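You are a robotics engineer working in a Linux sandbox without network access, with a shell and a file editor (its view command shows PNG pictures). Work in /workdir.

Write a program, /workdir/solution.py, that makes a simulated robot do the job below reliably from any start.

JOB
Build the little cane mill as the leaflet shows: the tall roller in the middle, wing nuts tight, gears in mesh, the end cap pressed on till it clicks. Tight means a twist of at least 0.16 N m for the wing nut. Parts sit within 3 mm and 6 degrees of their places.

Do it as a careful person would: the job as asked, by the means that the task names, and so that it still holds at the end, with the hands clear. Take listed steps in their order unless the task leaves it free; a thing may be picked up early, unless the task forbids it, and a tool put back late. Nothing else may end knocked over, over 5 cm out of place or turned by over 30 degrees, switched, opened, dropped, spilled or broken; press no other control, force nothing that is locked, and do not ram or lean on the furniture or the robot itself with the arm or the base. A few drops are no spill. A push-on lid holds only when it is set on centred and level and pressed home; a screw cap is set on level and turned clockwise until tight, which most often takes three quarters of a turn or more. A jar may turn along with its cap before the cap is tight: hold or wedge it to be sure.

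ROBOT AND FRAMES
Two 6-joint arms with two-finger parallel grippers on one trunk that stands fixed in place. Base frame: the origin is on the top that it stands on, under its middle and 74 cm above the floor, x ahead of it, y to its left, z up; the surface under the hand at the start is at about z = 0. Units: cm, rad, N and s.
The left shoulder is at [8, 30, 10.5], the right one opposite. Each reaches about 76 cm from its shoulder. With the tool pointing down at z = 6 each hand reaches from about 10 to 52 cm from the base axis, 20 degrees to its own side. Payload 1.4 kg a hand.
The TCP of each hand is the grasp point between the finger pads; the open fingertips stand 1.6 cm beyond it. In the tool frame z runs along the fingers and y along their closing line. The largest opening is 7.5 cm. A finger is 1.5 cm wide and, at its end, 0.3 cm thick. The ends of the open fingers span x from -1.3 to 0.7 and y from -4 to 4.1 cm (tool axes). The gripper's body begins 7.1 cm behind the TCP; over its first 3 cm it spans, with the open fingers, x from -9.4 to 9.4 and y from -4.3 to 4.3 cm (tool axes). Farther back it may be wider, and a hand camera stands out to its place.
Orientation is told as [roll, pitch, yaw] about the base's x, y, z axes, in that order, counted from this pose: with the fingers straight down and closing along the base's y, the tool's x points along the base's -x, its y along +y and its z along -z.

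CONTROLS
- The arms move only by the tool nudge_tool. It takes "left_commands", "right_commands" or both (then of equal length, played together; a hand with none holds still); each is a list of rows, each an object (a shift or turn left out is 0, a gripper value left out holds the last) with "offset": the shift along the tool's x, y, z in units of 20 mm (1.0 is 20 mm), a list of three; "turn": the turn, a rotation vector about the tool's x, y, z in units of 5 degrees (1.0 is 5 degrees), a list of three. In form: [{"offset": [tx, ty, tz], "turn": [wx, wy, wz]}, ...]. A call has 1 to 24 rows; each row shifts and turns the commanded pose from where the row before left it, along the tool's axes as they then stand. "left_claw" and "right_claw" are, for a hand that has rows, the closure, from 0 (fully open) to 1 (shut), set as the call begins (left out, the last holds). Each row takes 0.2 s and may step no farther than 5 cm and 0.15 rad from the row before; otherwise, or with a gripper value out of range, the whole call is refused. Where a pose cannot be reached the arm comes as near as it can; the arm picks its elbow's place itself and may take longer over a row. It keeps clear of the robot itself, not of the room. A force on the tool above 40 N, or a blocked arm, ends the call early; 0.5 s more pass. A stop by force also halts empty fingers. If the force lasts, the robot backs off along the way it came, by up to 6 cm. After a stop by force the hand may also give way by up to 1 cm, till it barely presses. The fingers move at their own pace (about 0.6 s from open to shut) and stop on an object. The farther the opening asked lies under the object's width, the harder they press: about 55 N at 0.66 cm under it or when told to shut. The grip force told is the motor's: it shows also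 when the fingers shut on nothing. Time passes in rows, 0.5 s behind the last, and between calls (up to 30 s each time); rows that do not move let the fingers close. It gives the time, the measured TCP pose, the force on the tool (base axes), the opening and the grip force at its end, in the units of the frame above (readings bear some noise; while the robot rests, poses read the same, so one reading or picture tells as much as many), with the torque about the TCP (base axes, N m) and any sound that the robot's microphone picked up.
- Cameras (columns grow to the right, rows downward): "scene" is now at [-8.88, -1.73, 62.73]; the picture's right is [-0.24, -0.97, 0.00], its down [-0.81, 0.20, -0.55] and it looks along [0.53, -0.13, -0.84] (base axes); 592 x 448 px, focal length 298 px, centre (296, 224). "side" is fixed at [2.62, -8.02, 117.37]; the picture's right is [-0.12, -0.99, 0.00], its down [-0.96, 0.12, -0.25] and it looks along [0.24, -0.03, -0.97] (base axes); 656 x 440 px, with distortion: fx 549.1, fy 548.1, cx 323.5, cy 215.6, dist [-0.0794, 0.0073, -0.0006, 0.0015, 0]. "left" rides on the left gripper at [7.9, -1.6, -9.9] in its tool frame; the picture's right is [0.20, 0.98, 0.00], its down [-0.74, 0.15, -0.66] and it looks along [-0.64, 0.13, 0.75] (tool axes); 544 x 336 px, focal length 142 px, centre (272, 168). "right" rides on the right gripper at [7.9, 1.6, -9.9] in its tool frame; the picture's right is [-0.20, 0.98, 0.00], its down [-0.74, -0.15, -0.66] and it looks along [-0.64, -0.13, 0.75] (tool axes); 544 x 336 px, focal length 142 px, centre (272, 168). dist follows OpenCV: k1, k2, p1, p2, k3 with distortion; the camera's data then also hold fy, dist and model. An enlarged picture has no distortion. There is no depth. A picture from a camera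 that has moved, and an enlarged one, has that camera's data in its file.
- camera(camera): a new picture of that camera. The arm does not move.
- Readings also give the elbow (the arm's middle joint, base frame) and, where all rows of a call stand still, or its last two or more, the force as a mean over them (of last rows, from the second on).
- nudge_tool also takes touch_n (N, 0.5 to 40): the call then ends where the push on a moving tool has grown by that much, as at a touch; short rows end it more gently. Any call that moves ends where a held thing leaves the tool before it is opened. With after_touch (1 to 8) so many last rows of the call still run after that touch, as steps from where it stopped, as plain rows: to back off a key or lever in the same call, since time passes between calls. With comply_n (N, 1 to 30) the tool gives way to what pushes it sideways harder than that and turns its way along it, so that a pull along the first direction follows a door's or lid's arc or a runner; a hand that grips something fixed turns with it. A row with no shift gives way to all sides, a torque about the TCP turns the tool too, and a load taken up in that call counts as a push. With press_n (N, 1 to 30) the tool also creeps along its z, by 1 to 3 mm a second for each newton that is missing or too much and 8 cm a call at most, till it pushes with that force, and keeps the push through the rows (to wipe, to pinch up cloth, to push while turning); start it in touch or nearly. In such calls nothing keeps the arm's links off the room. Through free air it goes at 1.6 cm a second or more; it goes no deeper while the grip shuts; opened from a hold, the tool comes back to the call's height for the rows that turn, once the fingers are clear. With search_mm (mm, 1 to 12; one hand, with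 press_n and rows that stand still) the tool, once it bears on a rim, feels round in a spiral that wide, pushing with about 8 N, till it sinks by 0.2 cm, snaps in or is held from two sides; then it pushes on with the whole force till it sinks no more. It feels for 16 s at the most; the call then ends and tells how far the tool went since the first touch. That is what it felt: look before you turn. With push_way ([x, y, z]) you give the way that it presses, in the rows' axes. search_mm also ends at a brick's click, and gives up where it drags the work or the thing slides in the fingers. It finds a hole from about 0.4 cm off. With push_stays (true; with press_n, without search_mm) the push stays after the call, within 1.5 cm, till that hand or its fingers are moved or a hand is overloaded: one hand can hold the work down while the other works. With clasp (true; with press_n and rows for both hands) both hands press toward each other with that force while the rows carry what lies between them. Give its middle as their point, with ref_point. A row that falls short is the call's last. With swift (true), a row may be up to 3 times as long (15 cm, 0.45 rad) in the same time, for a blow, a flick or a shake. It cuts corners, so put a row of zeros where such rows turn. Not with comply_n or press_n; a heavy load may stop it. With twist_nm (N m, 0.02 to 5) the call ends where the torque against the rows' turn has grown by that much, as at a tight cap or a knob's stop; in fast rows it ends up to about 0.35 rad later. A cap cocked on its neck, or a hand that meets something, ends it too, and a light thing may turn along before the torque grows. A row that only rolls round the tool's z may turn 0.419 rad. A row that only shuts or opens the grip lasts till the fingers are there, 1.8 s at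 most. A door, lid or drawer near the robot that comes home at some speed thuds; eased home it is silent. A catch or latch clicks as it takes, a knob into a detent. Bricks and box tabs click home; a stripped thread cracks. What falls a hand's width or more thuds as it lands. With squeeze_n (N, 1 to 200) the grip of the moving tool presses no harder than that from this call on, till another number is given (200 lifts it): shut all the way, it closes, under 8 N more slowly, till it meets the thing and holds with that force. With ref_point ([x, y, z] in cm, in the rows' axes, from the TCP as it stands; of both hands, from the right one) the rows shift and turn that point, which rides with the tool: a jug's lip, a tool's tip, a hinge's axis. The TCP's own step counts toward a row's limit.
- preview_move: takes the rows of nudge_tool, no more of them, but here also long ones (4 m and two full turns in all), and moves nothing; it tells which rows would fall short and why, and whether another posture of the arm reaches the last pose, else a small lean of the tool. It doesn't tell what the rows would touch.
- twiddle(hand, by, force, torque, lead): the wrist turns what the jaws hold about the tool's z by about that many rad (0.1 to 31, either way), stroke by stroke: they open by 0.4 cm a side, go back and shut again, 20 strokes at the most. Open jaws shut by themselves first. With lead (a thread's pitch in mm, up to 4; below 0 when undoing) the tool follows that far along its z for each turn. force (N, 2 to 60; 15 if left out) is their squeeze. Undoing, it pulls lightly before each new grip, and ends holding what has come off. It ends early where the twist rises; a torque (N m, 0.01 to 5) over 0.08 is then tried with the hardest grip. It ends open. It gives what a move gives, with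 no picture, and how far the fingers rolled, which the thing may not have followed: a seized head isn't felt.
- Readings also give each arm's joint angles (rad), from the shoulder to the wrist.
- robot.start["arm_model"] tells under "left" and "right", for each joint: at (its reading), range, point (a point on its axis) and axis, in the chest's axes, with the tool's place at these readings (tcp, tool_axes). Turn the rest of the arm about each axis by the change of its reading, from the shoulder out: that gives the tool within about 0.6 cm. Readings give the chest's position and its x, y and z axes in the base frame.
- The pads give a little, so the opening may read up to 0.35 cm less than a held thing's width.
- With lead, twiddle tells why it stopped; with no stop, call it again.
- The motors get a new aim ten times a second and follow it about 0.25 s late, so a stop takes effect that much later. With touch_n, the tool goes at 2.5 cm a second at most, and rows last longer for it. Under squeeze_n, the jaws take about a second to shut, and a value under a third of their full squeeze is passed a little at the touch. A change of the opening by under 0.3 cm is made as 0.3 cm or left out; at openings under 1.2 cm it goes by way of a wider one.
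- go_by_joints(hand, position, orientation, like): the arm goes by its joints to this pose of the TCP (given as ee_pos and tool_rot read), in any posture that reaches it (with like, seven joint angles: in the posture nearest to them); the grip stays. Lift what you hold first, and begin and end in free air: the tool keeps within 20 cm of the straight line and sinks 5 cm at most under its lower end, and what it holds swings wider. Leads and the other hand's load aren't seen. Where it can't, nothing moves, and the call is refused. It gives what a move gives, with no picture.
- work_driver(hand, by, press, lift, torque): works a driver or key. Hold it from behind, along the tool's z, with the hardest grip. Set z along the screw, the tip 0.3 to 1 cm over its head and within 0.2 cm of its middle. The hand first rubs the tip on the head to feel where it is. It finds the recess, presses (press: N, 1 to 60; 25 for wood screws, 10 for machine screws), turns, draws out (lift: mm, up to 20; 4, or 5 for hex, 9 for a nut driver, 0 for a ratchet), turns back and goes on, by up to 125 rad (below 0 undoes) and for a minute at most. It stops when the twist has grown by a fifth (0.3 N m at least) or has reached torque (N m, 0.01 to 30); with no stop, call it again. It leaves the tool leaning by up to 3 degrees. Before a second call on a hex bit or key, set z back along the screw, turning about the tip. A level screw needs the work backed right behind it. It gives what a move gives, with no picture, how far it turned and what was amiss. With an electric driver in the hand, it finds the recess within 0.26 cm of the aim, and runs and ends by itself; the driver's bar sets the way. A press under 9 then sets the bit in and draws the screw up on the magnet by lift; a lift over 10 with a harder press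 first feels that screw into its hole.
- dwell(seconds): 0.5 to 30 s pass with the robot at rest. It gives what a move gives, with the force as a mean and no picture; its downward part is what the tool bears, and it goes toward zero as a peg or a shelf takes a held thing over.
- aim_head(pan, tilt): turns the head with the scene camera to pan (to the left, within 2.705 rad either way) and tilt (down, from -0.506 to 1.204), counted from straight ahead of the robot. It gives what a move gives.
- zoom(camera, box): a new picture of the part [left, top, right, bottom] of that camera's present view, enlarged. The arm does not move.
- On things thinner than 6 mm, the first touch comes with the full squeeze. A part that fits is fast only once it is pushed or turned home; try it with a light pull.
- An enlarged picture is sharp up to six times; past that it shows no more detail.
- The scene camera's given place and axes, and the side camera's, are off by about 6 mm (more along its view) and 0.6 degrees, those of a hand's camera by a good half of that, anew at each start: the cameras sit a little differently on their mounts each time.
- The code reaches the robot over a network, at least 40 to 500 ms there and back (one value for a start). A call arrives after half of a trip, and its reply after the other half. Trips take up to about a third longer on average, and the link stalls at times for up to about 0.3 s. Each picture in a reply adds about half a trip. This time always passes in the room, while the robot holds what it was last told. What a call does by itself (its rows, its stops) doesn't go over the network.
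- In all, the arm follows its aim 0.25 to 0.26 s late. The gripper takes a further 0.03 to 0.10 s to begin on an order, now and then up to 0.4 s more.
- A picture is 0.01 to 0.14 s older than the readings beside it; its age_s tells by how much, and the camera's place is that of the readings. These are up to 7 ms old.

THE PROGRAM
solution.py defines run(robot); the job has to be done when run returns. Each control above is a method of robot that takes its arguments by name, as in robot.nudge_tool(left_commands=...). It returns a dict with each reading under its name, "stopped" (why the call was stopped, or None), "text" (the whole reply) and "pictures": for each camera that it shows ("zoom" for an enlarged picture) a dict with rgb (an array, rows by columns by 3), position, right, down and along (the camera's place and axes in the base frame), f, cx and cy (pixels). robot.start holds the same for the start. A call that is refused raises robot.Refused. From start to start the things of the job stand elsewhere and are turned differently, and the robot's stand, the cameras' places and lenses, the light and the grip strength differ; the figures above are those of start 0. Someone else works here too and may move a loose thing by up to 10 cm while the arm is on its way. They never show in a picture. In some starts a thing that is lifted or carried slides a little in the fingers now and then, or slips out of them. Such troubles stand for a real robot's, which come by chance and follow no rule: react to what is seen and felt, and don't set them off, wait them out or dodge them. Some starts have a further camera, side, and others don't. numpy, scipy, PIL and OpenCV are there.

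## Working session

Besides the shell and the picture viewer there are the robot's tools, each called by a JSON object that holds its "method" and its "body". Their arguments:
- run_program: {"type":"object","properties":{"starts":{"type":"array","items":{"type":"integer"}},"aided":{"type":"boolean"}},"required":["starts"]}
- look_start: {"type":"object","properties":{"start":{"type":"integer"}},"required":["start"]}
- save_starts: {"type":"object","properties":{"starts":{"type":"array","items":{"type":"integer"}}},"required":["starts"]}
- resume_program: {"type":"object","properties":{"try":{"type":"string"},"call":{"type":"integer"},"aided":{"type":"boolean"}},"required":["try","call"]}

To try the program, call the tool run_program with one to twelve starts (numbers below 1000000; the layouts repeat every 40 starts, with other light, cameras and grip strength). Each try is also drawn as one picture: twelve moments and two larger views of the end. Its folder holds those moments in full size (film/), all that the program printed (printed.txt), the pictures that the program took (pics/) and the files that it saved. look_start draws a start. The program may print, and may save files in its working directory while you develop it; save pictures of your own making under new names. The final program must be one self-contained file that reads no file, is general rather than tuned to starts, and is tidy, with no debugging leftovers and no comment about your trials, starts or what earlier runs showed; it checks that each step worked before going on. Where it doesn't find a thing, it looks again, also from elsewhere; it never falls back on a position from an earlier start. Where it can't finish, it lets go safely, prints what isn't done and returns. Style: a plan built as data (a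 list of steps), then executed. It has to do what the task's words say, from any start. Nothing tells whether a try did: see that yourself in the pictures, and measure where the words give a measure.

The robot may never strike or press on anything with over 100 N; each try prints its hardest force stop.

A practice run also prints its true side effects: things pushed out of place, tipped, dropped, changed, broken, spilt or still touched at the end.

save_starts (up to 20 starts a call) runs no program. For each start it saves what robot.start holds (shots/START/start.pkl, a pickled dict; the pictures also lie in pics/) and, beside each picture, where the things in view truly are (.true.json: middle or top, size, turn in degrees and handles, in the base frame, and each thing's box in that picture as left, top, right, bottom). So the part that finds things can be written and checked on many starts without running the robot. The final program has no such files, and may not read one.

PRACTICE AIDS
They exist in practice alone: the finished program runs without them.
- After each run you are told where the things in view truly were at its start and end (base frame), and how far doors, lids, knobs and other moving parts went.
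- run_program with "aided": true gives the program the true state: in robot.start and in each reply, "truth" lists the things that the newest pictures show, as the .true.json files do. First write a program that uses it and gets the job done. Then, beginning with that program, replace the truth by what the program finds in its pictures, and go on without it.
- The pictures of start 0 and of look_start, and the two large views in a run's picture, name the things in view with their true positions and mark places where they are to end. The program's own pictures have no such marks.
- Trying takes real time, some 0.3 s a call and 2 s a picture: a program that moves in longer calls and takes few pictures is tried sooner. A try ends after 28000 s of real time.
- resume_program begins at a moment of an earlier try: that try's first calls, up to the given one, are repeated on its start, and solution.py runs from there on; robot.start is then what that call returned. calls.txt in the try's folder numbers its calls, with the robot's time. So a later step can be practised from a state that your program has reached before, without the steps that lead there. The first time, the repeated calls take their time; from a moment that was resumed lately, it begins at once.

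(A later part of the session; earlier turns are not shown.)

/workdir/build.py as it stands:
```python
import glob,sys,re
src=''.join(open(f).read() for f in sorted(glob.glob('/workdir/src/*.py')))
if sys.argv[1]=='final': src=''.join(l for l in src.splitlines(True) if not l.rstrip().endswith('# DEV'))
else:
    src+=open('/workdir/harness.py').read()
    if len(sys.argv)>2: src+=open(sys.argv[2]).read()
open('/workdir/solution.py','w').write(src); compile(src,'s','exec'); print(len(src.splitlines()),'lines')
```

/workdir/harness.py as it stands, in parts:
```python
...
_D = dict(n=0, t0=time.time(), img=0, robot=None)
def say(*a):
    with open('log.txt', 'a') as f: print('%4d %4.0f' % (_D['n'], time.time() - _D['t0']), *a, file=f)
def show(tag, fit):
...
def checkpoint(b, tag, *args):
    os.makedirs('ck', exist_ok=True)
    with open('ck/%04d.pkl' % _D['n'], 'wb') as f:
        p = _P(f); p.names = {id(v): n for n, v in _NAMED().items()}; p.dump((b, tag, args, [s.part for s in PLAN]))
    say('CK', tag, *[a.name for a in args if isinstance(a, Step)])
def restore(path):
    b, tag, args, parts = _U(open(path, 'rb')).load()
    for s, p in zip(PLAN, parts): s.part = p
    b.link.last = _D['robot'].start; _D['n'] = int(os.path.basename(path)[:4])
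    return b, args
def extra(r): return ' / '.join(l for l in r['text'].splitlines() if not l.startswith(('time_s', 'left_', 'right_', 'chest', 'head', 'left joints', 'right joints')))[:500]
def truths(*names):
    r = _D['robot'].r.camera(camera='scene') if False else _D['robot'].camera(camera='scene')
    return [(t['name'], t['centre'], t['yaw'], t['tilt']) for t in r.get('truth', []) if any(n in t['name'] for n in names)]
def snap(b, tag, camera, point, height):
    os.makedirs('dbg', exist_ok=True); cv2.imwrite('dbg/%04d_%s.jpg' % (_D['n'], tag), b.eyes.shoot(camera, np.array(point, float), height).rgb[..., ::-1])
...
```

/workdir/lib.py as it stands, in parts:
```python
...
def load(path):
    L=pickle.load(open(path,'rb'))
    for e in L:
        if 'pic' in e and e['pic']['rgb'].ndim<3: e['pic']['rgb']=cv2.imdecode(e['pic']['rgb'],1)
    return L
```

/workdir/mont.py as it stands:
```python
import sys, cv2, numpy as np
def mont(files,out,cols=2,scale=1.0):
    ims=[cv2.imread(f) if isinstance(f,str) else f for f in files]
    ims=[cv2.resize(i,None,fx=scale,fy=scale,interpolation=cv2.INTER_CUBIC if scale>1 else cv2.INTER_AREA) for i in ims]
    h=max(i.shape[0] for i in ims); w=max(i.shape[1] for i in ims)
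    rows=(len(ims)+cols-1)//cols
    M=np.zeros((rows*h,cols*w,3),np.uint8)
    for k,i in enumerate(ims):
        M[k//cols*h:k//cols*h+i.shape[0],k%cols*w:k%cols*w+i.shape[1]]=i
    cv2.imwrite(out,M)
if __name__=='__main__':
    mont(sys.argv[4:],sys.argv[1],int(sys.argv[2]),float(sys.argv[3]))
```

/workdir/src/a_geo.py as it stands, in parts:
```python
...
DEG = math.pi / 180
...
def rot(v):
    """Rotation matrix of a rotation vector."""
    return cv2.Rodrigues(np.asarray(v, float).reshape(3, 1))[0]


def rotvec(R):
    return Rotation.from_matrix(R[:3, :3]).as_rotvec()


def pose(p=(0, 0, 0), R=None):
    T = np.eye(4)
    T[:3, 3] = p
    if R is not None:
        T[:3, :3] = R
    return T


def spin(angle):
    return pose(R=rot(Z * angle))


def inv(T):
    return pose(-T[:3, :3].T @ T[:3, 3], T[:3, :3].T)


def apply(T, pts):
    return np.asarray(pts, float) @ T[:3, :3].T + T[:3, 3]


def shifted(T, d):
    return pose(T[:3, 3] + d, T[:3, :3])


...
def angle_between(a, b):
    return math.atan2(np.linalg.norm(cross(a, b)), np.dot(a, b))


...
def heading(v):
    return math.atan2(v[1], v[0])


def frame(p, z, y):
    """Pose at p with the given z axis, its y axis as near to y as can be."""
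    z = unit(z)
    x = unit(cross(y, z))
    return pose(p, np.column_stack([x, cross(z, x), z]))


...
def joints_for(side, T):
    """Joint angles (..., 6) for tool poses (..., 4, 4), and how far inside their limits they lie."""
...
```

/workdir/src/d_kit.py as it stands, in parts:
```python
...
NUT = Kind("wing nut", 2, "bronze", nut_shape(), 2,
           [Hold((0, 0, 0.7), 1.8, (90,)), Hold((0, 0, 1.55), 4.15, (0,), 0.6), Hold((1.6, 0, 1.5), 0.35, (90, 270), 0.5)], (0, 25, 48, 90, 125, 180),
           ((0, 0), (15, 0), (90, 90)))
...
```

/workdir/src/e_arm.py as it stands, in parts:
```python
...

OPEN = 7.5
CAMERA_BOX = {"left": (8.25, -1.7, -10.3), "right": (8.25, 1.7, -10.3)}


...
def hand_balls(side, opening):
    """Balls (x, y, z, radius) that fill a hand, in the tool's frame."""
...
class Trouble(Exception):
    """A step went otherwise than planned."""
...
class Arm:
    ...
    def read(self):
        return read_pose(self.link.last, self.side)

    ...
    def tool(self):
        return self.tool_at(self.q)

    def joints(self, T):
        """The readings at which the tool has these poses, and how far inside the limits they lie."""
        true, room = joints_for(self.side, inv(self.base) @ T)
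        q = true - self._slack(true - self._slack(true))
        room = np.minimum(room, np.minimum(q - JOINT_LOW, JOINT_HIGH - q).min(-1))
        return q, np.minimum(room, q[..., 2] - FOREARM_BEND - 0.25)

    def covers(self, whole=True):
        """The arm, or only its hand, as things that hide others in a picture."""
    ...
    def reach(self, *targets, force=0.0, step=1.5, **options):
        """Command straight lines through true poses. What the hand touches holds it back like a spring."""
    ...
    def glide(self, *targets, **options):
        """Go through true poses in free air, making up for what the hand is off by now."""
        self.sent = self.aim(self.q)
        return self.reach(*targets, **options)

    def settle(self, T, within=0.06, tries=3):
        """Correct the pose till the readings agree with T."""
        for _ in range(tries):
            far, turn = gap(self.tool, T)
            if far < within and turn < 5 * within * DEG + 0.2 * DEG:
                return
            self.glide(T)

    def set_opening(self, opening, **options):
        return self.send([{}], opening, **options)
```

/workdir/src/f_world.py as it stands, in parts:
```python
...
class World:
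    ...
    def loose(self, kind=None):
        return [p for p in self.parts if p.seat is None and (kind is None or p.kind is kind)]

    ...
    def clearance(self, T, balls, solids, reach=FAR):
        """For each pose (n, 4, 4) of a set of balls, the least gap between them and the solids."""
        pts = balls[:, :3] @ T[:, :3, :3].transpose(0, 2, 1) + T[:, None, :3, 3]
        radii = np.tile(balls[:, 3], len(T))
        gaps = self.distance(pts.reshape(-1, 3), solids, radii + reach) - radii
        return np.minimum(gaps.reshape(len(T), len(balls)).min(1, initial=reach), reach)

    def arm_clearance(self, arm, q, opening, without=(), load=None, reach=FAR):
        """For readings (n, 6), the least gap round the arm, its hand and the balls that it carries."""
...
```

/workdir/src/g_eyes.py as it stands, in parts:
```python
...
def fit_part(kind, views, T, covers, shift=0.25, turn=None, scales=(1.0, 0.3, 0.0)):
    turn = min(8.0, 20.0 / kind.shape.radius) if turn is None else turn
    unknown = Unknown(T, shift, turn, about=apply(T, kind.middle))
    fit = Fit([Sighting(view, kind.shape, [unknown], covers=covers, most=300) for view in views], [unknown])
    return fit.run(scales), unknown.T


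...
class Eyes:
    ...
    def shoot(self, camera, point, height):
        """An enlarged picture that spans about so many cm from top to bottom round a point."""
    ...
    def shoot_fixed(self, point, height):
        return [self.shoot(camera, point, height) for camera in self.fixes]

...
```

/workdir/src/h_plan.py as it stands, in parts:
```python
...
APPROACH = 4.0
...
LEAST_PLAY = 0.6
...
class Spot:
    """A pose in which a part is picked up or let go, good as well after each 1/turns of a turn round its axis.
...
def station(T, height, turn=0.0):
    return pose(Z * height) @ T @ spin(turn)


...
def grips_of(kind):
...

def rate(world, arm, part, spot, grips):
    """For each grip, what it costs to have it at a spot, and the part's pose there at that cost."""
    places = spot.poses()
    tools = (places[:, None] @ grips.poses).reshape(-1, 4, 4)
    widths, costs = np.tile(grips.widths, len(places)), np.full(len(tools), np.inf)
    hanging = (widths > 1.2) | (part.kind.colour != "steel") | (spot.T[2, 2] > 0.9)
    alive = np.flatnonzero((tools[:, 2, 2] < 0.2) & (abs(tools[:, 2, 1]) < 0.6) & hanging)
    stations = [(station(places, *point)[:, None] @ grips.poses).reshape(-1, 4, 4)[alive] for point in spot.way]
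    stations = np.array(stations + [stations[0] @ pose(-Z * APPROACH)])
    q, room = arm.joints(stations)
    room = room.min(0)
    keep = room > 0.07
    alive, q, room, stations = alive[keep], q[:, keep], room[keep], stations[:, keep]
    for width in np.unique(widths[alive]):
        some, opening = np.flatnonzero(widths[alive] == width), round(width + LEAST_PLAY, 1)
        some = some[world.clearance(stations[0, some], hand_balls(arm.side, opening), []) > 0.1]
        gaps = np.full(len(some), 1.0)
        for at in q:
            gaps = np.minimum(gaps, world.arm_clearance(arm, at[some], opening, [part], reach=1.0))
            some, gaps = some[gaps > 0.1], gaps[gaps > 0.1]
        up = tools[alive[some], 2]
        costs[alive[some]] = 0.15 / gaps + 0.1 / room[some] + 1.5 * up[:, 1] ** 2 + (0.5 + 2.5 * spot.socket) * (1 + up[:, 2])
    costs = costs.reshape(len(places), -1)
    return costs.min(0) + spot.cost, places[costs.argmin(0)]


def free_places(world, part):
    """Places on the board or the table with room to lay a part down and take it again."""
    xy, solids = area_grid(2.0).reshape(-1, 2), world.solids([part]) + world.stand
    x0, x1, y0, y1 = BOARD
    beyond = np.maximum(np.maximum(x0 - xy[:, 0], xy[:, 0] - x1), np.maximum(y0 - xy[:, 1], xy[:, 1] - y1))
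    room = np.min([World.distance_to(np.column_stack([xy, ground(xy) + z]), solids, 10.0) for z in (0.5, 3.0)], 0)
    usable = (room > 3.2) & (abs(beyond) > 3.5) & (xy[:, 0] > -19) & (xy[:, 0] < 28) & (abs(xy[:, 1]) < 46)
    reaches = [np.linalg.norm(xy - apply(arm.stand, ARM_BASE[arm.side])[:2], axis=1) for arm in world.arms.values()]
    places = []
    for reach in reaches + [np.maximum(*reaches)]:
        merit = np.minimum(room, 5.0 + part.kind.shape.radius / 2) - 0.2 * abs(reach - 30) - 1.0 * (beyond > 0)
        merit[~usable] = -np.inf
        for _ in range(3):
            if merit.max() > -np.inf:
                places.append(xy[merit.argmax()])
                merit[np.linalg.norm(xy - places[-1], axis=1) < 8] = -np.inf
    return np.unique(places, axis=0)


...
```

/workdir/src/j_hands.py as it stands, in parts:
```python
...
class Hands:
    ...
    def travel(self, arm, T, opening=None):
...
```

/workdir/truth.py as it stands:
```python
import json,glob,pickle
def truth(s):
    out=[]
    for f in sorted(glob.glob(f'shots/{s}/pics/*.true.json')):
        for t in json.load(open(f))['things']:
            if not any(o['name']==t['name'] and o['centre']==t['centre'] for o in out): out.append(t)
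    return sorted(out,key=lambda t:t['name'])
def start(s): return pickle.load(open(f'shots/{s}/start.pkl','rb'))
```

{"method": "resume_program", "body": {"try": "024_start20", "call": 471, "aided": true}}

```text
start 20: the program ran to its end; ended at 858 s after 122 calls; force stops 0; side effects: none; picture: runs/026_start20/film.png
truly, at the start (base frame, cm): bronze bush middle [32.7, 28.1, 2.4], turned -125.0 degrees; side roller middle [49.1, 31.4, 7.1], turned -27.0 degrees; iron gear middle [46.1, -37.2, 2.4], turned -40.0 degrees; bronze bush middle [22.7, 15.7, 2.4], turned 103.0 degrees; king roller middle [46.5, 8.0, 8.9], turned -90.0 degrees; iron gear middle [49.1, -50.8, 2.4], turned 175.0 degrees; bronze bush middle [22.8, 24.3, 2.4], turned -6.0 degrees; side roller middle [46.5, 17.0, 7.2], turned -90.0 degrees; iron gear middle [33.9, -55.4, 2.4], turned -62.0 degrees; spacer tube middle [27.0, 16.0, 5.0], turned -90.0 degrees; spacer tube middle [27.0, 8.0, 5.0], turned -90.0 degrees; bridge plate middle [47.5, -12.0, 2.5], turned -90.0 degrees; mill crank middle [32.9, -37.8, 4.7], turned 100.0 degrees; wing nut middle [17.1, -27.1, 1.1], turned -118.0 degrees; wing nut middle [25.2, -57.4, 1.1], turned 36.0 degrees; end cap middle [17.3, -47.3, 0.8], turned 128.0 degrees
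truly, at the end (base frame, cm): side roller middle [32.4, -16.9, 8.5], turned -57.0 degrees; iron gear middle [46.1, -37.2, 2.4], turned -40.0 degrees; king roller middle [32.5, -12.0, 10.2], turned -120.0 degrees; iron gear middle [49.1, -50.8, 2.4], turned 175.0 degrees; side roller middle [32.6, -7.0, 8.5], turned -120.0 degrees; iron gear middle [33.9, -55.4, 2.4], turned -62.0 degrees; spacer tube middle [32.4, -1.2, 7.6], turned -120.0 degrees; spacer tube middle [32.6, -22.8, 7.6], turned -132.0 degrees; bridge plate middle [32.5, -11.9, 11.8], turned -90.0 degrees; mill crank middle [32.9, -37.8, 4.7], turned 100.0 degrees; wing nut middle [17.1, -27.1, 1.1], turned -118.0 degrees; wing nut middle [32.5, -22.8, 13.7], turned -166.0 degrees; end cap middle [17.3, -47.3, 0.8], turned 128.0 degrees; mill foot middle [31.3, -12.0, 7.7], turned -90.0 degrees; mill board middle [36.5, -12.0, 1.7], turned -90.0 degrees; mill leaflet middle [64.0, -12.0, 13.3], turned -90.0 degrees
```

```bash
cd /workdir && cat runs/026_start20/log.txt | cut -c1-330
```

```text
 472    1 [('wing nut', [32.5, -22.8, 14.1], -105.0, 0)]
 474   26 turn [-0.05 -0.01  0.76] [  -0.03   -0.1  -119.64] [-1.6, -2.8, 0.3] [0.09, -0.03, 0.1]  [('wing nut', [32.5, -22.8, 14.1], 135.0, 0)]
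 476   33 opened [-0.14  0.04 -0.1 ] [0.11 0.   0.  ]
 477   34 lean -14.999999999999998 180
 477   34 lean -10.0 190
 478   35 range 285.0 469.99999999999994 -44.6356027833465 [('wing nut', [32.5, -22.8, 14.1], 135.0, 0)]
 478   35 CK pre
 483   78 stroke 409..286 w 4.08 [-0.02  0.03  0.1 ] [ 0.   -0.13  0.62] [0.0, 0.03, 0.01] [1.6, 0.1, 0.5] [0.15, -0.22, 0.12]  -168 [('wing nut', [32.5, -22.8, 14.0], 12.0, 0)]
 492  135 stroke 465..286 w 4.08 [-0.02 -0.08 -0.11] [-0.05 -0.06  0.76] [0.0, 0.2, 0.0] [1.9, -0.4, 0.0] [0.0, 0.19, 0.07]  -347 [('wing nut', [32.5, -22.8, 14.0], -167.0, 0)]
 500  194 stroke 466..286 w 4.08 [-0.11  0.02 -0.43] [-0.07 -0.04  1.04] [0.04, -0.02, -0.01] [2.3, -1.3, 1.7] [0.07, -0.11, 0.07]  -527 [('wing nut', [32.5, -22.8, 13.9], 13.0, 0)]
 508  250 stroke 466..286 w 4.08 [-0.22 -0.02 -0.62] [-0.04 -0.05  1.16] [0.07, 0.08, 0.02] [-2.3, -1.3, 0.5] [0.02, -0.03, 0.09]  -707 [('wing nut', [32.5, -22.8, 13.9], -167.0, 0)]
 516  311 stroke 466..286 w 4.08 [-0.17 -0.09 -0.91] [-0.05 -0.05  1.44] [-0.02, -0.08, -0.01] [5.2, -0.7, 5.0] [-0.1, 0.39, 0.09]  -888 [('wing nut', [32.5, -22.8, 13.8], 13.0, 0)]
 525  373 stroke 466..286 w 4.08 [-0.24 -0.17 -1.05] [-0.02 -0.07  1.54] [-0.14, 0.3, -0.06] [-5.9, -1.6, -4.5] [0.15, -0.22, 0.01]  -1068 [('wing nut', [32.5, -22.8, 13.7], -166.0, 0)]
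 533  391 stroke 466..285 w 0.00 [-0.35 -0.16 -1.35] [0.07 0.14 1.84] [0.01, -0.01, -0.02] [1.3, 1.2, 1.5] [0.01, 0.02, 0.01]  -1248 [('wing nut', [32.5, -22.8, 13.7], -165.0, 0)]
 541  409 stroke 465..285 w 0.00 [-0.35 -0.12 -1.56] [0.11 0.16 1.95] [-0.02, -0.03, 0.02] [1.9, 1.4, 1.5] [0.02, -0.02, 0.08]  -1428 [('wing nut', [32.5, -22.8, 13.7], -166.0, 0)]
 549  426 stroke 466..286 w 0.00 [-0.37 -0.22 -1.81] [0.12 0.13 2.24] [0.01, 0.01, 0.01] [2.6, 0.5, 1.7] [-0.02, 0.03, 0.02]  -1608 [('wing nut', [32.5, -22.8, 13.7], -166.0, 0)]
 558  445 stroke 465..286 w 0.00 [-0.53 -0.24 -2.  ] [0.08 0.17 2.49] [0.0, -0.07, -0.01] [-0.8, 0.1, -1.0] [0.0, -0.03, 0.02]  -1788 [('wing nut', [32.5, -22.8, 13.7], -166.0, 0)]
 566  463 stroke 466..285 w 0.00 [-0.47 -0.22 -2.23] [0.17 0.15 2.7 ] [0.03, -0.03, 0.04] [2.4, 1.3, 2.7] [-0.04, 0.01, 0.05]  -1968 [('wing nut', [32.5, -22.8, 13.7], -166.0, 0)]
 574  481 stroke 465..286 w 0.00 [-0.61 -0.21 -2.55] [0.2  0.26 2.95] [-0.01, 0.03, 0.02] [1.5, 0.8, 0.9] [0.04, 0.02, 0.08]  -2147 [('wing nut', [32.5, -22.8, 13.7], -166.0, 0)]
 582  498 stroke 466..286 w 0.00 [-0.64 -0.17 -2.76] [0.2  0.25 3.2 ] [0.0, 0.0, 0.01] [-0.4, -0.3, -1.5] [-0.06, -0.06, -0.03]  -2328 [('wing nut', [32.5, -22.8, 13.7], -166.0, 0)]
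 591  515 stroke 466..286 w 0.00 [-0.65 -0.18 -3.02] [0.19 0.3  3.45] [-0.02, 0.02, -0.03] [-1.2, -0.1, -0.8] [0.0, -0.05, 0.02]  -2508 [('wing nut', [32.5, -22.8, 13.7], -166.0, 0)]
 591  515 CK tight
 593  516 END
```

```bash
cd /workdir && tail -22 runs/026_start20/moves.txt | cut -c1-200; tail -12 runs/026_start20/calls.txt | cut -c1-200; cat > exp/x.py <<'EOF'
def experiment(robot):
    b, (side, seat, G, now) = restore('/workdir/runs/026_start20/ck/0591.pkl')
    arm = b.world.arms[side]
    def rep(tag): say(tag, 'read - sent', (arm.read()[:3, 3] - arm.sent[:3, 3]), (arm.q - joints_for(side, arm.sent)[0]) / DEG, arm.link.last['time_s'])
    rep('start')
    h = 2.6
    arm.glide(station(seat, h, now) @ G); rep('glide')
    def go(a, c, **k):
        arm.reach(*[station(seat, h, x) @ G for x in np.linspace(a, c, 20)[1:]], **k)
    hi = now + 110 * DEG
    for k in range(2):
        go(now, hi); rep('back'); go(hi, now); rep('fwd')
    for k in range(2):
        go(now, hi); rep('back'); go(hi, now, twist_nm=0.3); rep('fwd twist')
    for k in range(2):
        arm.set_opening(3.0); rep('open'); go(now, hi); rep('back'); arm.set_opening(0.0); rep('shut'); go(hi, now); rep('fwd')
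EOF
python3 build.py dev exp/x.py
```

```text
565 nudge_tool {'right_commands': 9, 'twist_nm': 0.25} | 
567 nudge_tool {'right_commands': 1, 'right_claw': 0.2533333333333334} | 
568 nudge_tool {'right_commands': 24} | 
569 nudge_tool {'right_commands': 24} | 
570 nudge_tool {'right_commands': 6} | 
571 nudge_tool {'right_commands': 1, 'right_claw': 1.0} | 
572 nudge_tool {'right_commands': 24, 'twist_nm': 0.25} | 
573 nudge_tool {'right_commands': 9, 'twist_nm': 0.25} | 
575 nudge_tool {'right_commands': 1, 'right_claw': 0.2533333333333334} | 
576 nudge_tool {'right_commands': 24} | 
577 nudge_tool {'right_commands': 24} | 
578 nudge_tool {'right_commands': 6} | 
579 nudge_tool {'right_commands': 1, 'right_claw': 1.0} | 
580 nudge_tool {'right_commands': 24, 'twist_nm': 0.25} | 
581 nudge_tool {'right_commands': 9, 'twist_nm': 0.25} | 
584 nudge_tool {'right_commands': 1, 'right_claw': 0.2533333333333334} | 
585 nudge_tool {'right_commands': 24} | 
586 nudge_tool {'right_commands': 24} | 
587 nudge_tool {'right_commands': 6} | 
588 nudge_tool {'right_commands': 1, 'right_claw': 1.0} | 
589 nudge_tool {'right_commands': 24, 'twist_nm': 0.25} | 
590 nudge_tool {'right_commands': 10, 'twist_nm': 0.25} | 
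582 835.2 s camera
583 835.2 s zoom
584 836.5 s nudge_tool
585 841.8 s nudge_tool
586 847.2 s nudge_tool
587 849.0 s nudge_tool
588 850.1 s nudge_tool
589 855.5 s nudge_tool
590 858.1 s nudge_tool
591 858.1 s camera
592 858.2 s zoom
593 858.3 s zoom
2210 lines
```

{"method": "resume_program", "body": {"try": "026_start20", "call": 591}}

```text
start 20: the program ran to its end; ended at 915 s after 17 calls; force stops 0; side effects: none; picture: runs/027_start20/film.png
truly, at the start (base frame, cm): bronze bush middle [32.7, 28.1, 2.4], turned -125.0 degrees; side roller middle [49.1, 31.4, 7.1], turned -27.0 degrees; iron gear middle [46.1, -37.2, 2.4], turned -40.0 degrees; bronze bush middle [22.7, 15.7, 2.4], turned 103.0 degrees; king roller middle [46.5, 8.0, 8.9], turned -90.0 degrees; iron gear middle [49.1, -50.8, 2.4], turned 175.0 degrees; bronze bush middle [22.8, 24.3, 2.4], turned -6.0 degrees; side roller middle [46.5, 17.0, 7.2], turned -90.0 degrees; iron gear middle [33.9, -55.4, 2.4], turned -62.0 degrees; spacer tube middle [27.0, 16.0, 5.0], turned -90.0 degrees; spacer tube middle [27.0, 8.0, 5.0], turned -90.0 degrees; bridge plate middle [47.5, -12.0, 2.5], turned -90.0 degrees; mill crank middle [32.9, -37.8, 4.7], turned 100.0 degrees; wing nut middle [17.1, -27.1, 1.1], turned -118.0 degrees; wing nut middle [25.2, -57.4, 1.1], turned 36.0 degrees; end cap middle [17.3, -47.3, 0.8], turned 128.0 degrees
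truly, at the end (base frame, cm): side roller middle [32.4, -16.9, 8.5], turned -57.0 degrees; iron gear middle [46.1, -37.2, 2.4], turned -40.0 degrees; king roller middle [32.5, -12.0, 10.2], turned -120.0 degrees; iron gear middle [49.1, -50.8, 2.4], turned 175.0 degrees; side roller middle [32.6, -7.0, 8.5], turned -120.0 degrees; iron gear middle [33.9, -55.4, 2.4], turned -62.0 degrees; spacer tube middle [32.4, -1.2, 7.6], turned -120.0 degrees; spacer tube middle [32.6, -22.8, 7.6], turned -132.0 degrees; bridge plate middle [32.5, -11.9, 11.8], turned -90.0 degrees; mill crank middle [32.9, -37.8, 4.7], turned 100.0 degrees; wing nut middle [17.1, -27.1, 1.1], turned -118.0 degrees; wing nut middle [32.5, -22.8, 13.7], turned -166.0 degrees; end cap middle [17.3, -47.3, 0.8], turned 128.0 degrees; mill foot middle [31.3, -12.0, 7.7], turned -90.0 degrees; mill board middle [36.5, -12.0, 1.7], turned -90.0 degrees; mill leaflet middle [64.0, -12.0, 13.3], turned -90.0 degrees
```

```bash
cd /workdir && cat runs/027_start20/log.txt | cut -c1-330
```

```text
 591    0 start read - sent [0.19 0.27 3.13] [ 0.16  1.13 -8.25  6.44 -0.49 -0.4 ] 858.1
 592    1 glide read - sent [-0.06 -0.   -0.06] [ 0.04  0.08  0.06  0.11  0.02 -0.07] 859.0
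 593    4 back read - sent [ 0.05 -0.13 -0.06] [-0.11  0.02  0.13 -0.12  0.29  0.02] 863.3
 594    7 fwd read - sent [ 0.02 -0.08 -0.05] [-0.11 -0.02  0.13 -0.14  0.11 -0.27] 867.7
 595   10 back read - sent [ 0.05 -0.2  -0.08] [-0.28 -0.13  0.32 -0.26  0.21 -0.13] 872.1
 596   14 fwd read - sent [ 0.03 -0.1  -0.06] [-0.16 -0.17  0.32 -0.31  0.1  -0.11] 876.5
 597   17 back read - sent [ 0.06 -0.21 -0.12] [-0.3  -0.13  0.42 -0.37  0.26  0.07] 880.9
 598   20 fwd twist read - sent [ 0.02 -0.08 -0.12] [-0.18 -0.1   0.38 -0.37 -0.02 -0.34] 885.2
 599   24 back read - sent [ 0.12 -0.21 -0.14] [-0.48  0.02  0.31 -0.37 -0.   -0.05] 889.6
 600   27 fwd twist read - sent [-0.   -0.13 -0.12] [-0.23 -0.12  0.4  -0.26  0.06 -0.04] 894.0
 601   28 open read - sent [-0.   -0.1  -0.11] [-0.2  -0.1   0.35 -0.25  0.   -0.12] 895.0
 602   30 back read - sent [ 0.05 -0.31 -0.14] [-0.47 -0.12  0.45 -0.3   0.29  0.01] 899.4
 603   31 shut read - sent [ 0.02 -0.21 -0.14] [-0.25 -0.12  0.45 -0.29  0.26 -0.12] 900.3
 604   34 fwd read - sent [ 0.05 -0.15 -0.15] [-0.33  0.17  0.17 -0.16 -0.   -0.44] 904.7
 605   35 open read - sent [ 0.05 -0.2  -0.17] [-0.43  0.14  0.25 -0.23 -0.01 -0.55] 905.7
 606   38 back read - sent [ 0.07 -0.25 -0.17] [-0.46  0.    0.39 -0.28  0.05 -0.32] 910.0
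 607   38 shut read - sent [ 0.04 -0.2  -0.17] [-0.34 -0.03  0.42 -0.29  0.11 -0.1 ] 911.0
 608   41 fwd read - sent [ 0.07 -0.16 -0.18] [-0.23 -0.13  0.54 -0.57  0.21 -0.3 ] 915.4
 608   41 END
```

```bash
cd /workdir
python3 - <<'EOF'
s=open('src/h_plan.py').read()
a=s.index("def rate(world"); b=s.index("def free_places")
s=s[:a]+'''def strain(world, arm, stations, openings, without=()):
    """What it costs to take the tool through each column of poses (stations, n, 4, 4); infinite where it can't be."""
    q, room = arm.joints(stations)
    room, costs = room.min(0), np.full(len(openings), np.inf)
    for opening in np.unique(openings[room > 0.07]):
        some = np.flatnonzero((openings == opening) & (room > 0.07))
        some = some[world.clearance(stations[0, some], hand_balls(arm.side, opening), []) > 0.1]
        gaps = np.full(len(some), 1.0)
        for at in q:
            gaps = np.minimum(gaps, world.arm_clearance(arm, at[some], opening, without, reach=1.0))
            some, gaps = some[gaps > 0.1], gaps[gaps > 0.1]
        costs[some] = 0.15 / gaps + 0.1 / room[some]
    return costs


def rate(world, arm, part, spot, grips):
    """For each grip, what it costs to have it at a spot, and the part's pose there at that cost."""
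    places = spot.poses()
    up = (places[:, None] @ grips.poses).reshape(-1, 4, 4)[:, 2]
    widths, costs = np.tile(grips.widths, len(places)), np.full(len(up), np.inf)
    hanging = (widths > 1.2) | (part.kind.colour != "steel") | (spot.T[2, 2] > 0.9)
    alive = (up[:, 2] < 0.2) & (abs(up[:, 1]) < 0.6) & hanging
    stations = [(station(places, *point)[:, None] @ grips.poses).reshape(-1, 4, 4)[alive] for point in spot.way]
    stations = np.array(stations + [stations[0] @ pose(-Z * APPROACH)])
    costs[alive] = strain(world, arm, stations, np.round(widths[alive] + LEAST_PLAY, 1), [part])
    costs = (costs + 1.5 * up[:, 1] ** 2 + (0.5 + 2.5 * spot.socket) * (1 + up[:, 2])).reshape(len(places), -1)
    return costs.min(0) + spot.cost, places[costs.argmin(0)]


def poking_pose(world, point, moves, without, cost_of):
    """An arm and a pose that puts its shut fingers' tip on a point. moves(bearing) are the shifts that it has to
    make from there, and cost_of(arm, poses) is what else speaks against each pose."""
    ways = list(itertools.product(np.arange(0, 360, 15) * DEG, np.arange(0, 46, 5) * DEG))
    turns = [rot(Z * bearing) @ frame((0, 0, 0), rot(Y * -lean) @ -Z, Y)[:3, :3] for bearing, lean in ways]
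    poses = np.array([pose(point - R @ FINGERTIP, R) for R in turns])
    stations = np.array([[shifted(T, move) for move in moves(bearing)] for T, (bearing, _) in zip(poses, ways)])
    options = []
    for arm in world.arms.values():
        costs = strain(world, arm, stations.swapaxes(0, 1), np.zeros(len(poses)), without) + cost_of(arm, poses)
        options.append((costs.min(), arm, poses[costs.argmin()]))
    cost, arm, T = min(options, key=lambda option: option[0])
    if cost == np.inf:
        raise Trouble("no fingertip gets there")
    return arm, T


'''+s[b:]
open('src/h_plan.py','w').write(s)
s=open('src/d_kit.py').read()
s=s.replace("OPEN = 7.5\n","OPEN = 7.5\nFINGERTIP = np.array([0.0, 0.0, 1.6])\n")
open('src/d_kit.py','w').write(s)
EOF
cat > exp/x.py <<'EOF'
def nut_truth():
    return [t for t in truths('nut') if abs(t[1][0] - 32.5) < 3]

def oval(bearing, angle):
    return rot(Z * bearing) @ (2.0 * math.cos(angle - bearing), 1.55 * math.sin(angle - bearing), 0)

def experiment(robot):
    b, (side, seat, G, now) = restore('/workdir/runs/026_start20/ck/0591.pkl')
    arm = b.world.arms[side]
    part = min(b.world.loose(NUT), key=lambda p: np.linalg.norm(p.T[:3, 3] - seat[:3, 3]))
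    seat = pose((0, -10.8, 11.1)); part.T = station(seat, 0.3, -166 * DEG)
    arm, T = poking_pose(b.world, seat[:3, 3] + Z * 0.9, lambda be: [oval(be, a) + Z * z for z in (0, 2.8) for a in np.arange(0, 6, 1.05)], [part],
                         lambda arm, P: 3 * abs(np.arccos(-P[:, 2, 2]) - 21 * DEG))
    bearing = heading(T[:3, 1]) - math.pi / 2
    say(arm.side, bearing / DEG, angle_between(T[:3, 2], -Z) / DEG)
    angle = heading(part.T[:3, 0]) + math.pi / 2
    b.travel(arm, shifted(T, oval(bearing, angle) + Z * 2.8), 0.0)
    arm.glide(shifted(T, oval(bearing, angle)), step=0.8)
    snap(b, 's', side, (0, -10.8, 12.5), 7)
    for k, adv in enumerate([450, 180] + [90] * 10):
        angles = angle - np.arange(1, round(adv / 22.5) + 1) * 22.5 * DEG
        r = arm.reach(*[shifted(T, oval(bearing, a)) for a in angles])
        angle = angles[-1]
        d = arm.tool[:3, 3] + arm.tool[:3, :3] @ FINGERTIP - apply(T, FINGERTIP)
        lag = d - oval(bearing, angle)
        say('stir %.0f' % (angle / DEG), d, 'lag', lag, r[side + '_ft_force'], r[side + '_torque'], extra(r), nut_truth())
        if np.linalg.norm(lag) > 0.9: break
    snap(b, 's', side, (0, -10.8, 12.5), 7)
    arm.reach(arm.tool)
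    arm.glide(shifted(arm.tool, Z * 2.8))
    checkpoint(b, 'snug', side, seat, part)
    say(nut_truth(), truths('foot'))
    snap(b, 's', side, (0, -10.8, 12.5), 7); snap(b, 's', 'scene', (0, -10.8, 12.5), 5)
EOF
python3 build.py dev exp/x.py
```

```text
2247 lines
```

{"method": "resume_program", "body": {"try": "026_start20", "call": 591, "aided": true}}

```text
start 20: the program ran to its end; ended at 858 s after 0 calls; force stops 0; side effects: none; picture: runs/028_start20/film.png
truly, at the start (base frame, cm): bronze bush middle [32.7, 28.1, 2.4], turned -125.0 degrees; side roller middle [49.1, 31.4, 7.1], turned -27.0 degrees; iron gear middle [46.1, -37.2, 2.4], turned -40.0 degrees; bronze bush middle [22.7, 15.7, 2.4], turned 103.0 degrees; king roller middle [46.5, 8.0, 8.9], turned -90.0 degrees; iron gear middle [49.1, -50.8, 2.4], turned 175.0 degrees; bronze bush middle [22.8, 24.3, 2.4], turned -6.0 degrees; side roller middle [46.5, 17.0, 7.2], turned -90.0 degrees; iron gear middle [33.9, -55.4, 2.4], turned -62.0 degrees; spacer tube middle [27.0, 16.0, 5.0], turned -90.0 degrees; spacer tube middle [27.0, 8.0, 5.0], turned -90.0 degrees; bridge plate middle [47.5, -12.0, 2.5], turned -90.0 degrees; mill crank middle [32.9, -37.8, 4.7], turned 100.0 degrees; wing nut middle [17.1, -27.1, 1.1], turned -118.0 degrees; wing nut middle [25.2, -57.4, 1.1], turned 36.0 degrees; end cap middle [17.3, -47.3, 0.8], turned 128.0 degrees
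truly, at the end (base frame, cm): side roller middle [32.4, -16.9, 8.5], turned -57.0 degrees; iron gear middle [46.1, -37.2, 2.4], turned -40.0 degrees; king roller middle [32.5, -12.0, 10.2], turned -120.0 degrees; iron gear middle [49.1, -50.8, 2.4], turned 175.0 degrees; side roller middle [32.6, -7.0, 8.5], turned -120.0 degrees; iron gear middle [33.9, -55.4, 2.4], turned -62.0 degrees; spacer tube middle [32.4, -1.2, 7.6], turned -120.0 degrees; spacer tube middle [32.6, -22.8, 7.6], turned -132.0 degrees; bridge plate middle [32.5, -11.9, 11.8], turned -90.0 degrees; mill crank middle [32.9, -37.8, 4.7], turned 100.0 degrees; wing nut middle [17.1, -27.1, 1.1], turned -118.0 degrees; wing nut middle [32.5, -22.8, 13.7], turned -166.0 degrees; end cap middle [17.3, -47.3, 0.8], turned 128.0 degrees; mill foot middle [31.3, -12.0, 7.7], turned -90.0 degrees; mill board middle [36.5, -12.0, 1.7], turned -90.0 degrees; mill leaflet middle [64.0, -12.0, 13.3], turned -90.0 degrees
```

```bash
cd /workdir && cat runs/028_start20/log.txt | cut -c1-330
```

```text
 591    0 Traceback (most recent call last):
  File "solution.py", line 2211, in run
    try: experiment(robot)
         ~~~~~~~~~~^^^^^^^
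  File "solution.py", line 2226, in experiment
    arm, T = poking_pose(b.world, seat[:3, 3] + Z * 0.9, lambda be: [oval(be, a) + Z * z for z in (0, 2.8) for a in np.arange(0, 6, 1.05)], [part],
             ~~~~~~~~~~~^^^^^^^^^^^^^^^^^^^^^^^^^^^^^^^^^^^^^^^^^^^^^^^^^^^^^^^^^^^^^^^^^^^^^^^^^^^^^^^^^^^^^^^^^^^^^^^^^^^^^^^^^^^^^^^^^^^^^^^^^^^
                         lambda arm, P: 3 * abs(np.arccos(-P[:, 2, 2]) - 21 * DEG))
                         ^^^^^^^^^^^^^^^^^^^^^^^^^^^^^^^^^^^^^^^^^^^^^^^^^^^^^^^^^^
  File "solution.py", line 1677, in poking_pose
    poses = np.array([pose(point - R @ FINGERTIP, R) for R in turns])
                                       ^^^^^^^^^
NameError: name 'FINGERTIP' is not defined

 591    0 END
```

```bash
cd /workdir && sed -i 's/^OPEN = 7.5$/OPEN = 7.5\nFINGERTIP = np.array([0.0, 0.0, 1.6])/' src/e_arm.py && cat >> build.py <<'EOF'
import symtable, builtins
top = symtable.symtable(src, 's', 'exec'); known = {s.get_name() for s in top.get_symbols() if s.is_assigned() or s.is_imported() or s.is_namespace()} | set(dir(builtins))
used = set()
def walk(t):
    for s in t.get_symbols():
        if s.is_referenced() and (s.is_global() or t is top):
            used.add(s.get_name())
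            if s.get_name() not in known: print('UNDEFINED', s.get_name(), 'in', t.get_name())
    for c in t.get_children(): walk(c)
walk(top)
attrs = set(re.findall(r'def (\w+)', src)) | set(re.findall(r'self\.(\w+)[^=\n]*=', src)) | set(re.findall(r', self\.(\w+)', src)) | set(re.findall(r'^    (\w+): ', src, re.M))
for n in sorted(set(re.findall(r'\b(?:self|arm|world|eyes|part|step|route|kind|spot)\.(\w+)', src)) - attrs): print('ATTR?', n)
if sys.argv[1] == 'final':
    print('unused:', sorted(n for n in known - set(dir(builtins)) - used), [n for n in re.findall(r'    def (\w+)', src) if len(re.findall(r'\b' + n + r'\b', src)) < 2])
EOF
python3 build.py dev exp/x.py
```

```text
2248 lines
```

{"method": "resume_program", "body": {"try": "026_start20", "call": 591, "aided": true}}

```text
start 20: the program ran to its end; ended at 872 s after 14 calls; force stops 0; side effects: none; picture: runs/029_start20/film.png
truly, at the start (base frame, cm): bronze bush middle [32.7, 28.1, 2.4], turned -125.0 degrees; side roller middle [49.1, 31.4, 7.1], turned -27.0 degrees; iron gear middle [46.1, -37.2, 2.4], turned -40.0 degrees; bronze bush middle [22.7, 15.7, 2.4], turned 103.0 degrees; king roller middle [46.5, 8.0, 8.9], turned -90.0 degrees; iron gear middle [49.1, -50.8, 2.4], turned 175.0 degrees; bronze bush middle [22.8, 24.3, 2.4], turned -6.0 degrees; side roller middle [46.5, 17.0, 7.2], turned -90.0 degrees; iron gear middle [33.9, -55.4, 2.4], turned -62.0 degrees; spacer tube middle [27.0, 16.0, 5.0], turned -90.0 degrees; spacer tube middle [27.0, 8.0, 5.0], turned -90.0 degrees; bridge plate middle [47.5, -12.0, 2.5], turned -90.0 degrees; mill crank middle [32.9, -37.8, 4.7], turned 100.0 degrees; wing nut middle [17.1, -27.1, 1.1], turned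 -118.0 degrees; wing nut middle [25.2, -57.4, 1.1], turned 36.0 degrees; end cap middle [17.3, -47.3, 0.8], turned 128.0 degrees
truly, at the end (base frame, cm): side roller middle [32.4, -16.9, 8.5], turned -57.0 degrees; iron gear middle [46.1, -37.2, 2.4], turned -40.0 degrees; king roller middle [32.5, -12.0, 10.2], turned -120.0 degrees; iron gear middle [49.1, -50.8, 2.4], turned 175.0 degrees; side roller middle [32.6, -7.0, 8.5], turned -120.0 degrees; iron gear middle [33.9, -55.4, 2.4], turned -62.0 degrees; spacer tube middle [32.5, -1.2, 7.6], turned -120.0 degrees; spacer tube middle [32.6, -22.8, 7.6], turned -132.0 degrees; bridge plate middle [32.5, -11.9, 11.8], turned -90.0 degrees; mill crank middle [32.9, -37.8, 4.7], turned 100.0 degrees; wing nut middle [17.1, -27.1, 1.1], turned -118.0 degrees; wing nut middle [32.5, -22.8, 13.7], turned 93.0 degrees; end cap middle [17.3, -47.3, 0.8], turned 128.0 degrees; mill foot middle [31.3, -12.0, 7.7], turned -90.0 degrees; mill board middle [36.5, -12.0, 1.7], turned -90.0 degrees; mill leaflet middle [64.0, -12.0, 13.3], turned -90.0 degrees
```

```bash
cd /workdir && cat runs/029_start20/log.txt | cut -c1-330
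```

```text
 591    0 right 0.0 20.0
 596   16 stir -526 [-2.08 -0.44 -0.04] lag [-0.14 -0.07 -0.04] [-1.9, -1.0, -1.7] [-0.04, 0.02, -0.04]  [('wing nut', [32.5, -22.8, 13.7], 162.0, 0)]
 598   24 stir -706 [-0.95  0.57 -0.08] lag [-2.89  0.2  -0.08] [-11.4, 1.9, 7.1] [-0.07, 0.05, -0.02]  [('wing nut', [32.5, -22.8, 13.7], 93.0, 0)]
 601   32 CK snug
 603   33 [('wing nut', [32.5, -22.8, 13.7], 93.0, 0)] [('mill foot', [31.3, -12.0, 7.7], -90.0, 0)]
 605   34 END
```

```bash
cd /workdir && ls runs/029_start20/dbg runs/026_start20/dbg && python3 mont.py tmp/a.png 3 0.9 runs/029_start20/dbg/*.jpg runs/026_start20/dbg/0483_s.jpg runs/026_start20/dbg/0516_s.jpg; cat runs/029_start20/moves.txt; python3 -c "
import json,glob
for t in json.load(open(glob.glob('shots/20/pics/*scene*true*')[0])): 
    if 'nut' in t['name'] : print(t)
"
```

```text
runs/026_start20/dbg:
0483_s.jpg
0516_s.jpg
0549_s.jpg
0582_s.jpg
0591_s.jpg
0592_s.jpg

runs/029_start20/dbg:
0593_s.jpg
0598_s.jpg
0603_s.jpg
0604_s.jpg
592 nudge_tool {'right_commands': 13, 'right_claw': 1.0} | 
593 nudge_tool {'right_commands': 4} | 
595 nudge_tool {'right_commands': 20} | 
597 nudge_tool {'right_commands': 8} | 
600 nudge_tool {'right_commands': 2} | 
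601 nudge_tool {'right_commands': 2} | Traceback (most recent call last):
  File "<string>", line 4, in <module>
    if 'nut' in t['name'] : print(t)
                ~^^^^^^^^
TypeError: string indices must be integers, not 'str'
```

View /workdir/tmp/a.png

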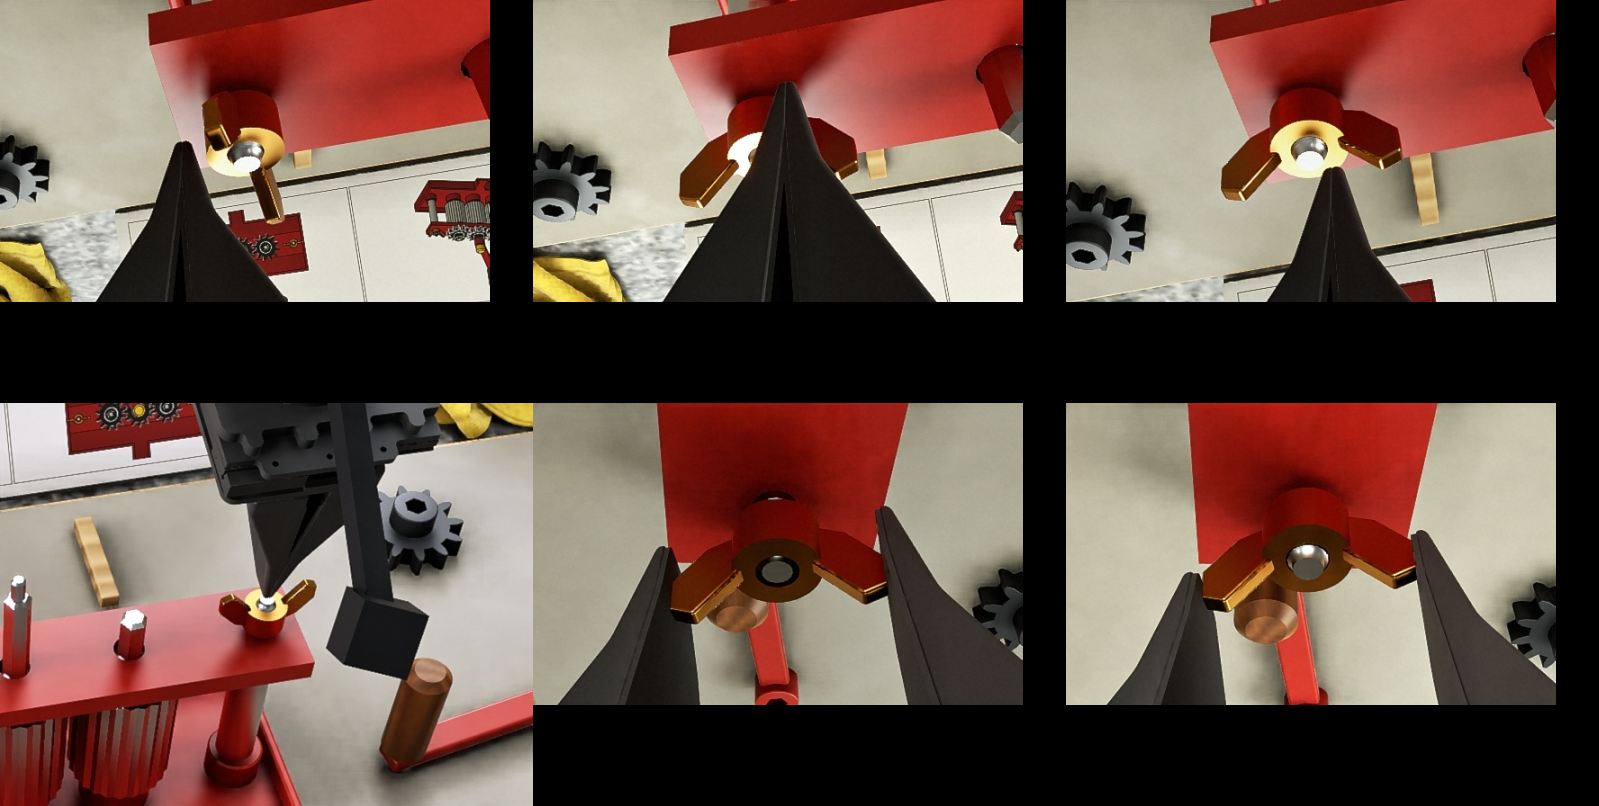

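```bash
cd /workdir && python3 -c "
from truth import *
for s in (20,5):
  for t in truth(s):
    if 'nut' in t['name'] or 'cap' in t['name'] or 'crank' in t['name']: print({k:v for k,v in t.items() if k!='box'})
"; cat > exp/x.py <<'EOF'
def nut_truth():
    r = _D['robot'].camera(camera='scene')
    return [(t['centre'], t['yaw'], t['foot_top_z']) for t in r['truth'] if 'nut' in t['name'] and abs(t['centre'][0] - 32.5) < 3 or 'bridge' in t['name'] or 'foot' in t['name']]

def experiment(robot):
    b, (side, seat, part) = restore('/workdir/runs/029_start20/ck/0601.pkl')
    arm = b.world.arms[side]
    say(nut_truth())
    part.T = station(seat, 0.2, 93 * DEG)
    fit, T = fit_part(NUT, b.eyes.shoot_fixed(part.middle, 6) + [b.eyes.shoot(side, part.middle, 6)], part.T, b.world.covers([part]))
    say(fit.support, T[:3, 3], heading(T[:3, 0]) / DEG); show('n', fit)
    part.T = station(seat, 0.25, 93 * DEG)
    grips = grips_of(NUT)
    spot = Spot(part.T, 2, ((0, 0), (0, -35 * DEG), (0, -70 * DEG), (2.0, 0)), socket=True)
    cost, places = rate(b.world, arm, part, spot, grips)
    cost = cost + grips.costs + 3.0 * (grips.widths < 1)
    k = cost.argmin(); G, P = grips.poses[k], places[k]
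    say('grip', cost[k], grips.widths[k], G[:3, 3], angle_between(G[:3, 2], -Z) / DEG)
    b.travel(arm, station(P, 2.0) @ G, grips.widths[k] + 1.4)
    arm.glide(P @ G, step=0.7); arm.settle(P @ G)
    r = arm.set_opening(0.0)
    say('w', arm.opening, r[side + '_torque'], nut_truth())
    checkpoint(b, 'gripped', side, seat, part, P, G)
    for a in range(4, 50, 4):
        r = arm.reach(P @ spin(-a * DEG) @ G)
        T = arm.tool @ inv(G)
        say(a, (inv(P) @ T)[:3, 3], rotvec(inv(P) @ T) / DEG, 'w %.2f' % arm.opening, r[side + '_ft_force'], r[side + '_torque'], extra(r), nut_truth())
        if r[side + '_torque'][2] > 0.9: break
    snap(b, 's', side, (0, -10.8, 12.5), 7); snap(b, 's', 'scene', (0, -10.8, 12.5), 5)
EOF
python3 build.py dev exp/x.py
```

```text
{'name': 'end cap', 'centre': [17.3, -47.3, 0.8], 'size': [2.2, 2.2, 1.5], 'yaw': 128.0, 'tilt': 0, 'foot_top_z': [0.0, 1.5]}
{'name': 'mill crank', 'centre': [32.9, -37.8, 4.7], 'size': [15.6, 2.5, 7.0], 'yaw': 100.0, 'tilt': 0, 'foot_top_z': [1.2, 8.2]}
{'name': 'wing nut', 'centre': [17.1, -27.1, 1.1], 'size': [4.2, 1.8, 2.1], 'yaw': -118.0, 'tilt': 0, 'foot_top_z': [0.0, 2.1]}
{'name': 'wing nut', 'centre': [25.2, -57.4, 1.1], 'size': [4.2, 1.8, 2.1], 'yaw': 36.0, 'tilt': 0, 'foot_top_z': [0.0, 2.1]}
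{'name': 'end cap', 'centre': [16.6, -48.2, 0.8], 'size': [2.2, 2.2, 1.5], 'yaw': 19.0, 'tilt': 180, 'foot_top_z': [0.0, 1.5]}
{'name': 'mill crank', 'centre': [36.5, -40.7, 4.7], 'size': [15.6, 2.5, 7.0], 'yaw': -90.0, 'tilt': 0, 'foot_top_z': [1.2, 8.2]}
{'name': 'wing nut', 'centre': [17.0, -12.4, 0.8], 'size': [4.2, 1.8, 2.1], 'yaw': -75.0, 'tilt': 125, 'foot_top_z': [-0.6, 2.1]}
{'name': 'wing nut', 'centre': [21.9, -40.7, 2.3], 'size': [4.2, 1.8, 2.1], 'yaw': -124.0, 'tilt': 0, 'foot_top_z': [1.2, 3.3]}
2244 lines
```

{"method": "resume_program", "body": {"try": "029_start20", "call": 601, "aided": true}}

```text
start 20: the program ran to its end; ended at 890 s after 37 calls; force stops 0; side effects: mill nut1 is still touched; picture: runs/030_start20/film.png
truly, at the start (base frame, cm): bronze bush middle [32.7, 28.1, 2.4], turned -125.0 degrees; side roller middle [49.1, 31.4, 7.1], turned -27.0 degrees; iron gear middle [46.1, -37.2, 2.4], turned -40.0 degrees; bronze bush middle [22.7, 15.7, 2.4], turned 103.0 degrees; king roller middle [46.5, 8.0, 8.9], turned -90.0 degrees; iron gear middle [49.1, -50.8, 2.4], turned 175.0 degrees; bronze bush middle [22.8, 24.3, 2.4], turned -6.0 degrees; side roller middle [46.5, 17.0, 7.2], turned -90.0 degrees; iron gear middle [33.9, -55.4, 2.4], turned -62.0 degrees; spacer tube middle [27.0, 16.0, 5.0], turned -90.0 degrees; spacer tube middle [27.0, 8.0, 5.0], turned -90.0 degrees; bridge plate middle [47.5, -12.0, 2.5], turned -90.0 degrees; mill crank middle [32.9, -37.8, 4.7], turned 100.0 degrees; wing nut middle [17.1, -27.1, 1.1], turned -118.0 degrees; wing nut middle [25.2, -57.4, 1.1], turned 36.0 degrees; end cap middle [17.3, -47.3, 0.8], turned 128.0 degrees
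truly, at the end (base frame, cm): side roller middle [32.4, -16.9, 8.5], turned -57.0 degrees; iron gear middle [46.1, -37.2, 2.4], turned -40.0 degrees; king roller middle [32.5, -12.0, 10.2], turned -120.0 degrees; iron gear middle [49.1, -50.8, 2.4], turned 175.0 degrees; side roller middle [32.6, -7.0, 8.5], turned -120.0 degrees; iron gear middle [33.9, -55.4, 2.4], turned -62.0 degrees; spacer tube middle [32.5, -1.2, 7.6], turned -120.0 degrees; spacer tube middle [32.6, -22.8, 7.6], turned -132.0 degrees; bridge plate middle [32.5, -11.9, 11.8], turned -90.0 degrees; mill crank middle [32.9, -37.8, 4.7], turned 100.0 degrees; wing nut middle [17.1, -27.1, 1.1], turned -118.0 degrees; wing nut middle [32.5, -22.8, 13.7], turned 45.0 degrees; end cap middle [17.3, -47.3, 0.8], turned 128.0 degrees; mill foot middle [31.3, -12.0, 7.7], turned -90.0 degrees; mill board middle [36.5, -12.0, 1.7], turned -90.0 degrees; mill leaflet middle [64.0, -12.0, 13.3], turned -90.0 degrees
```

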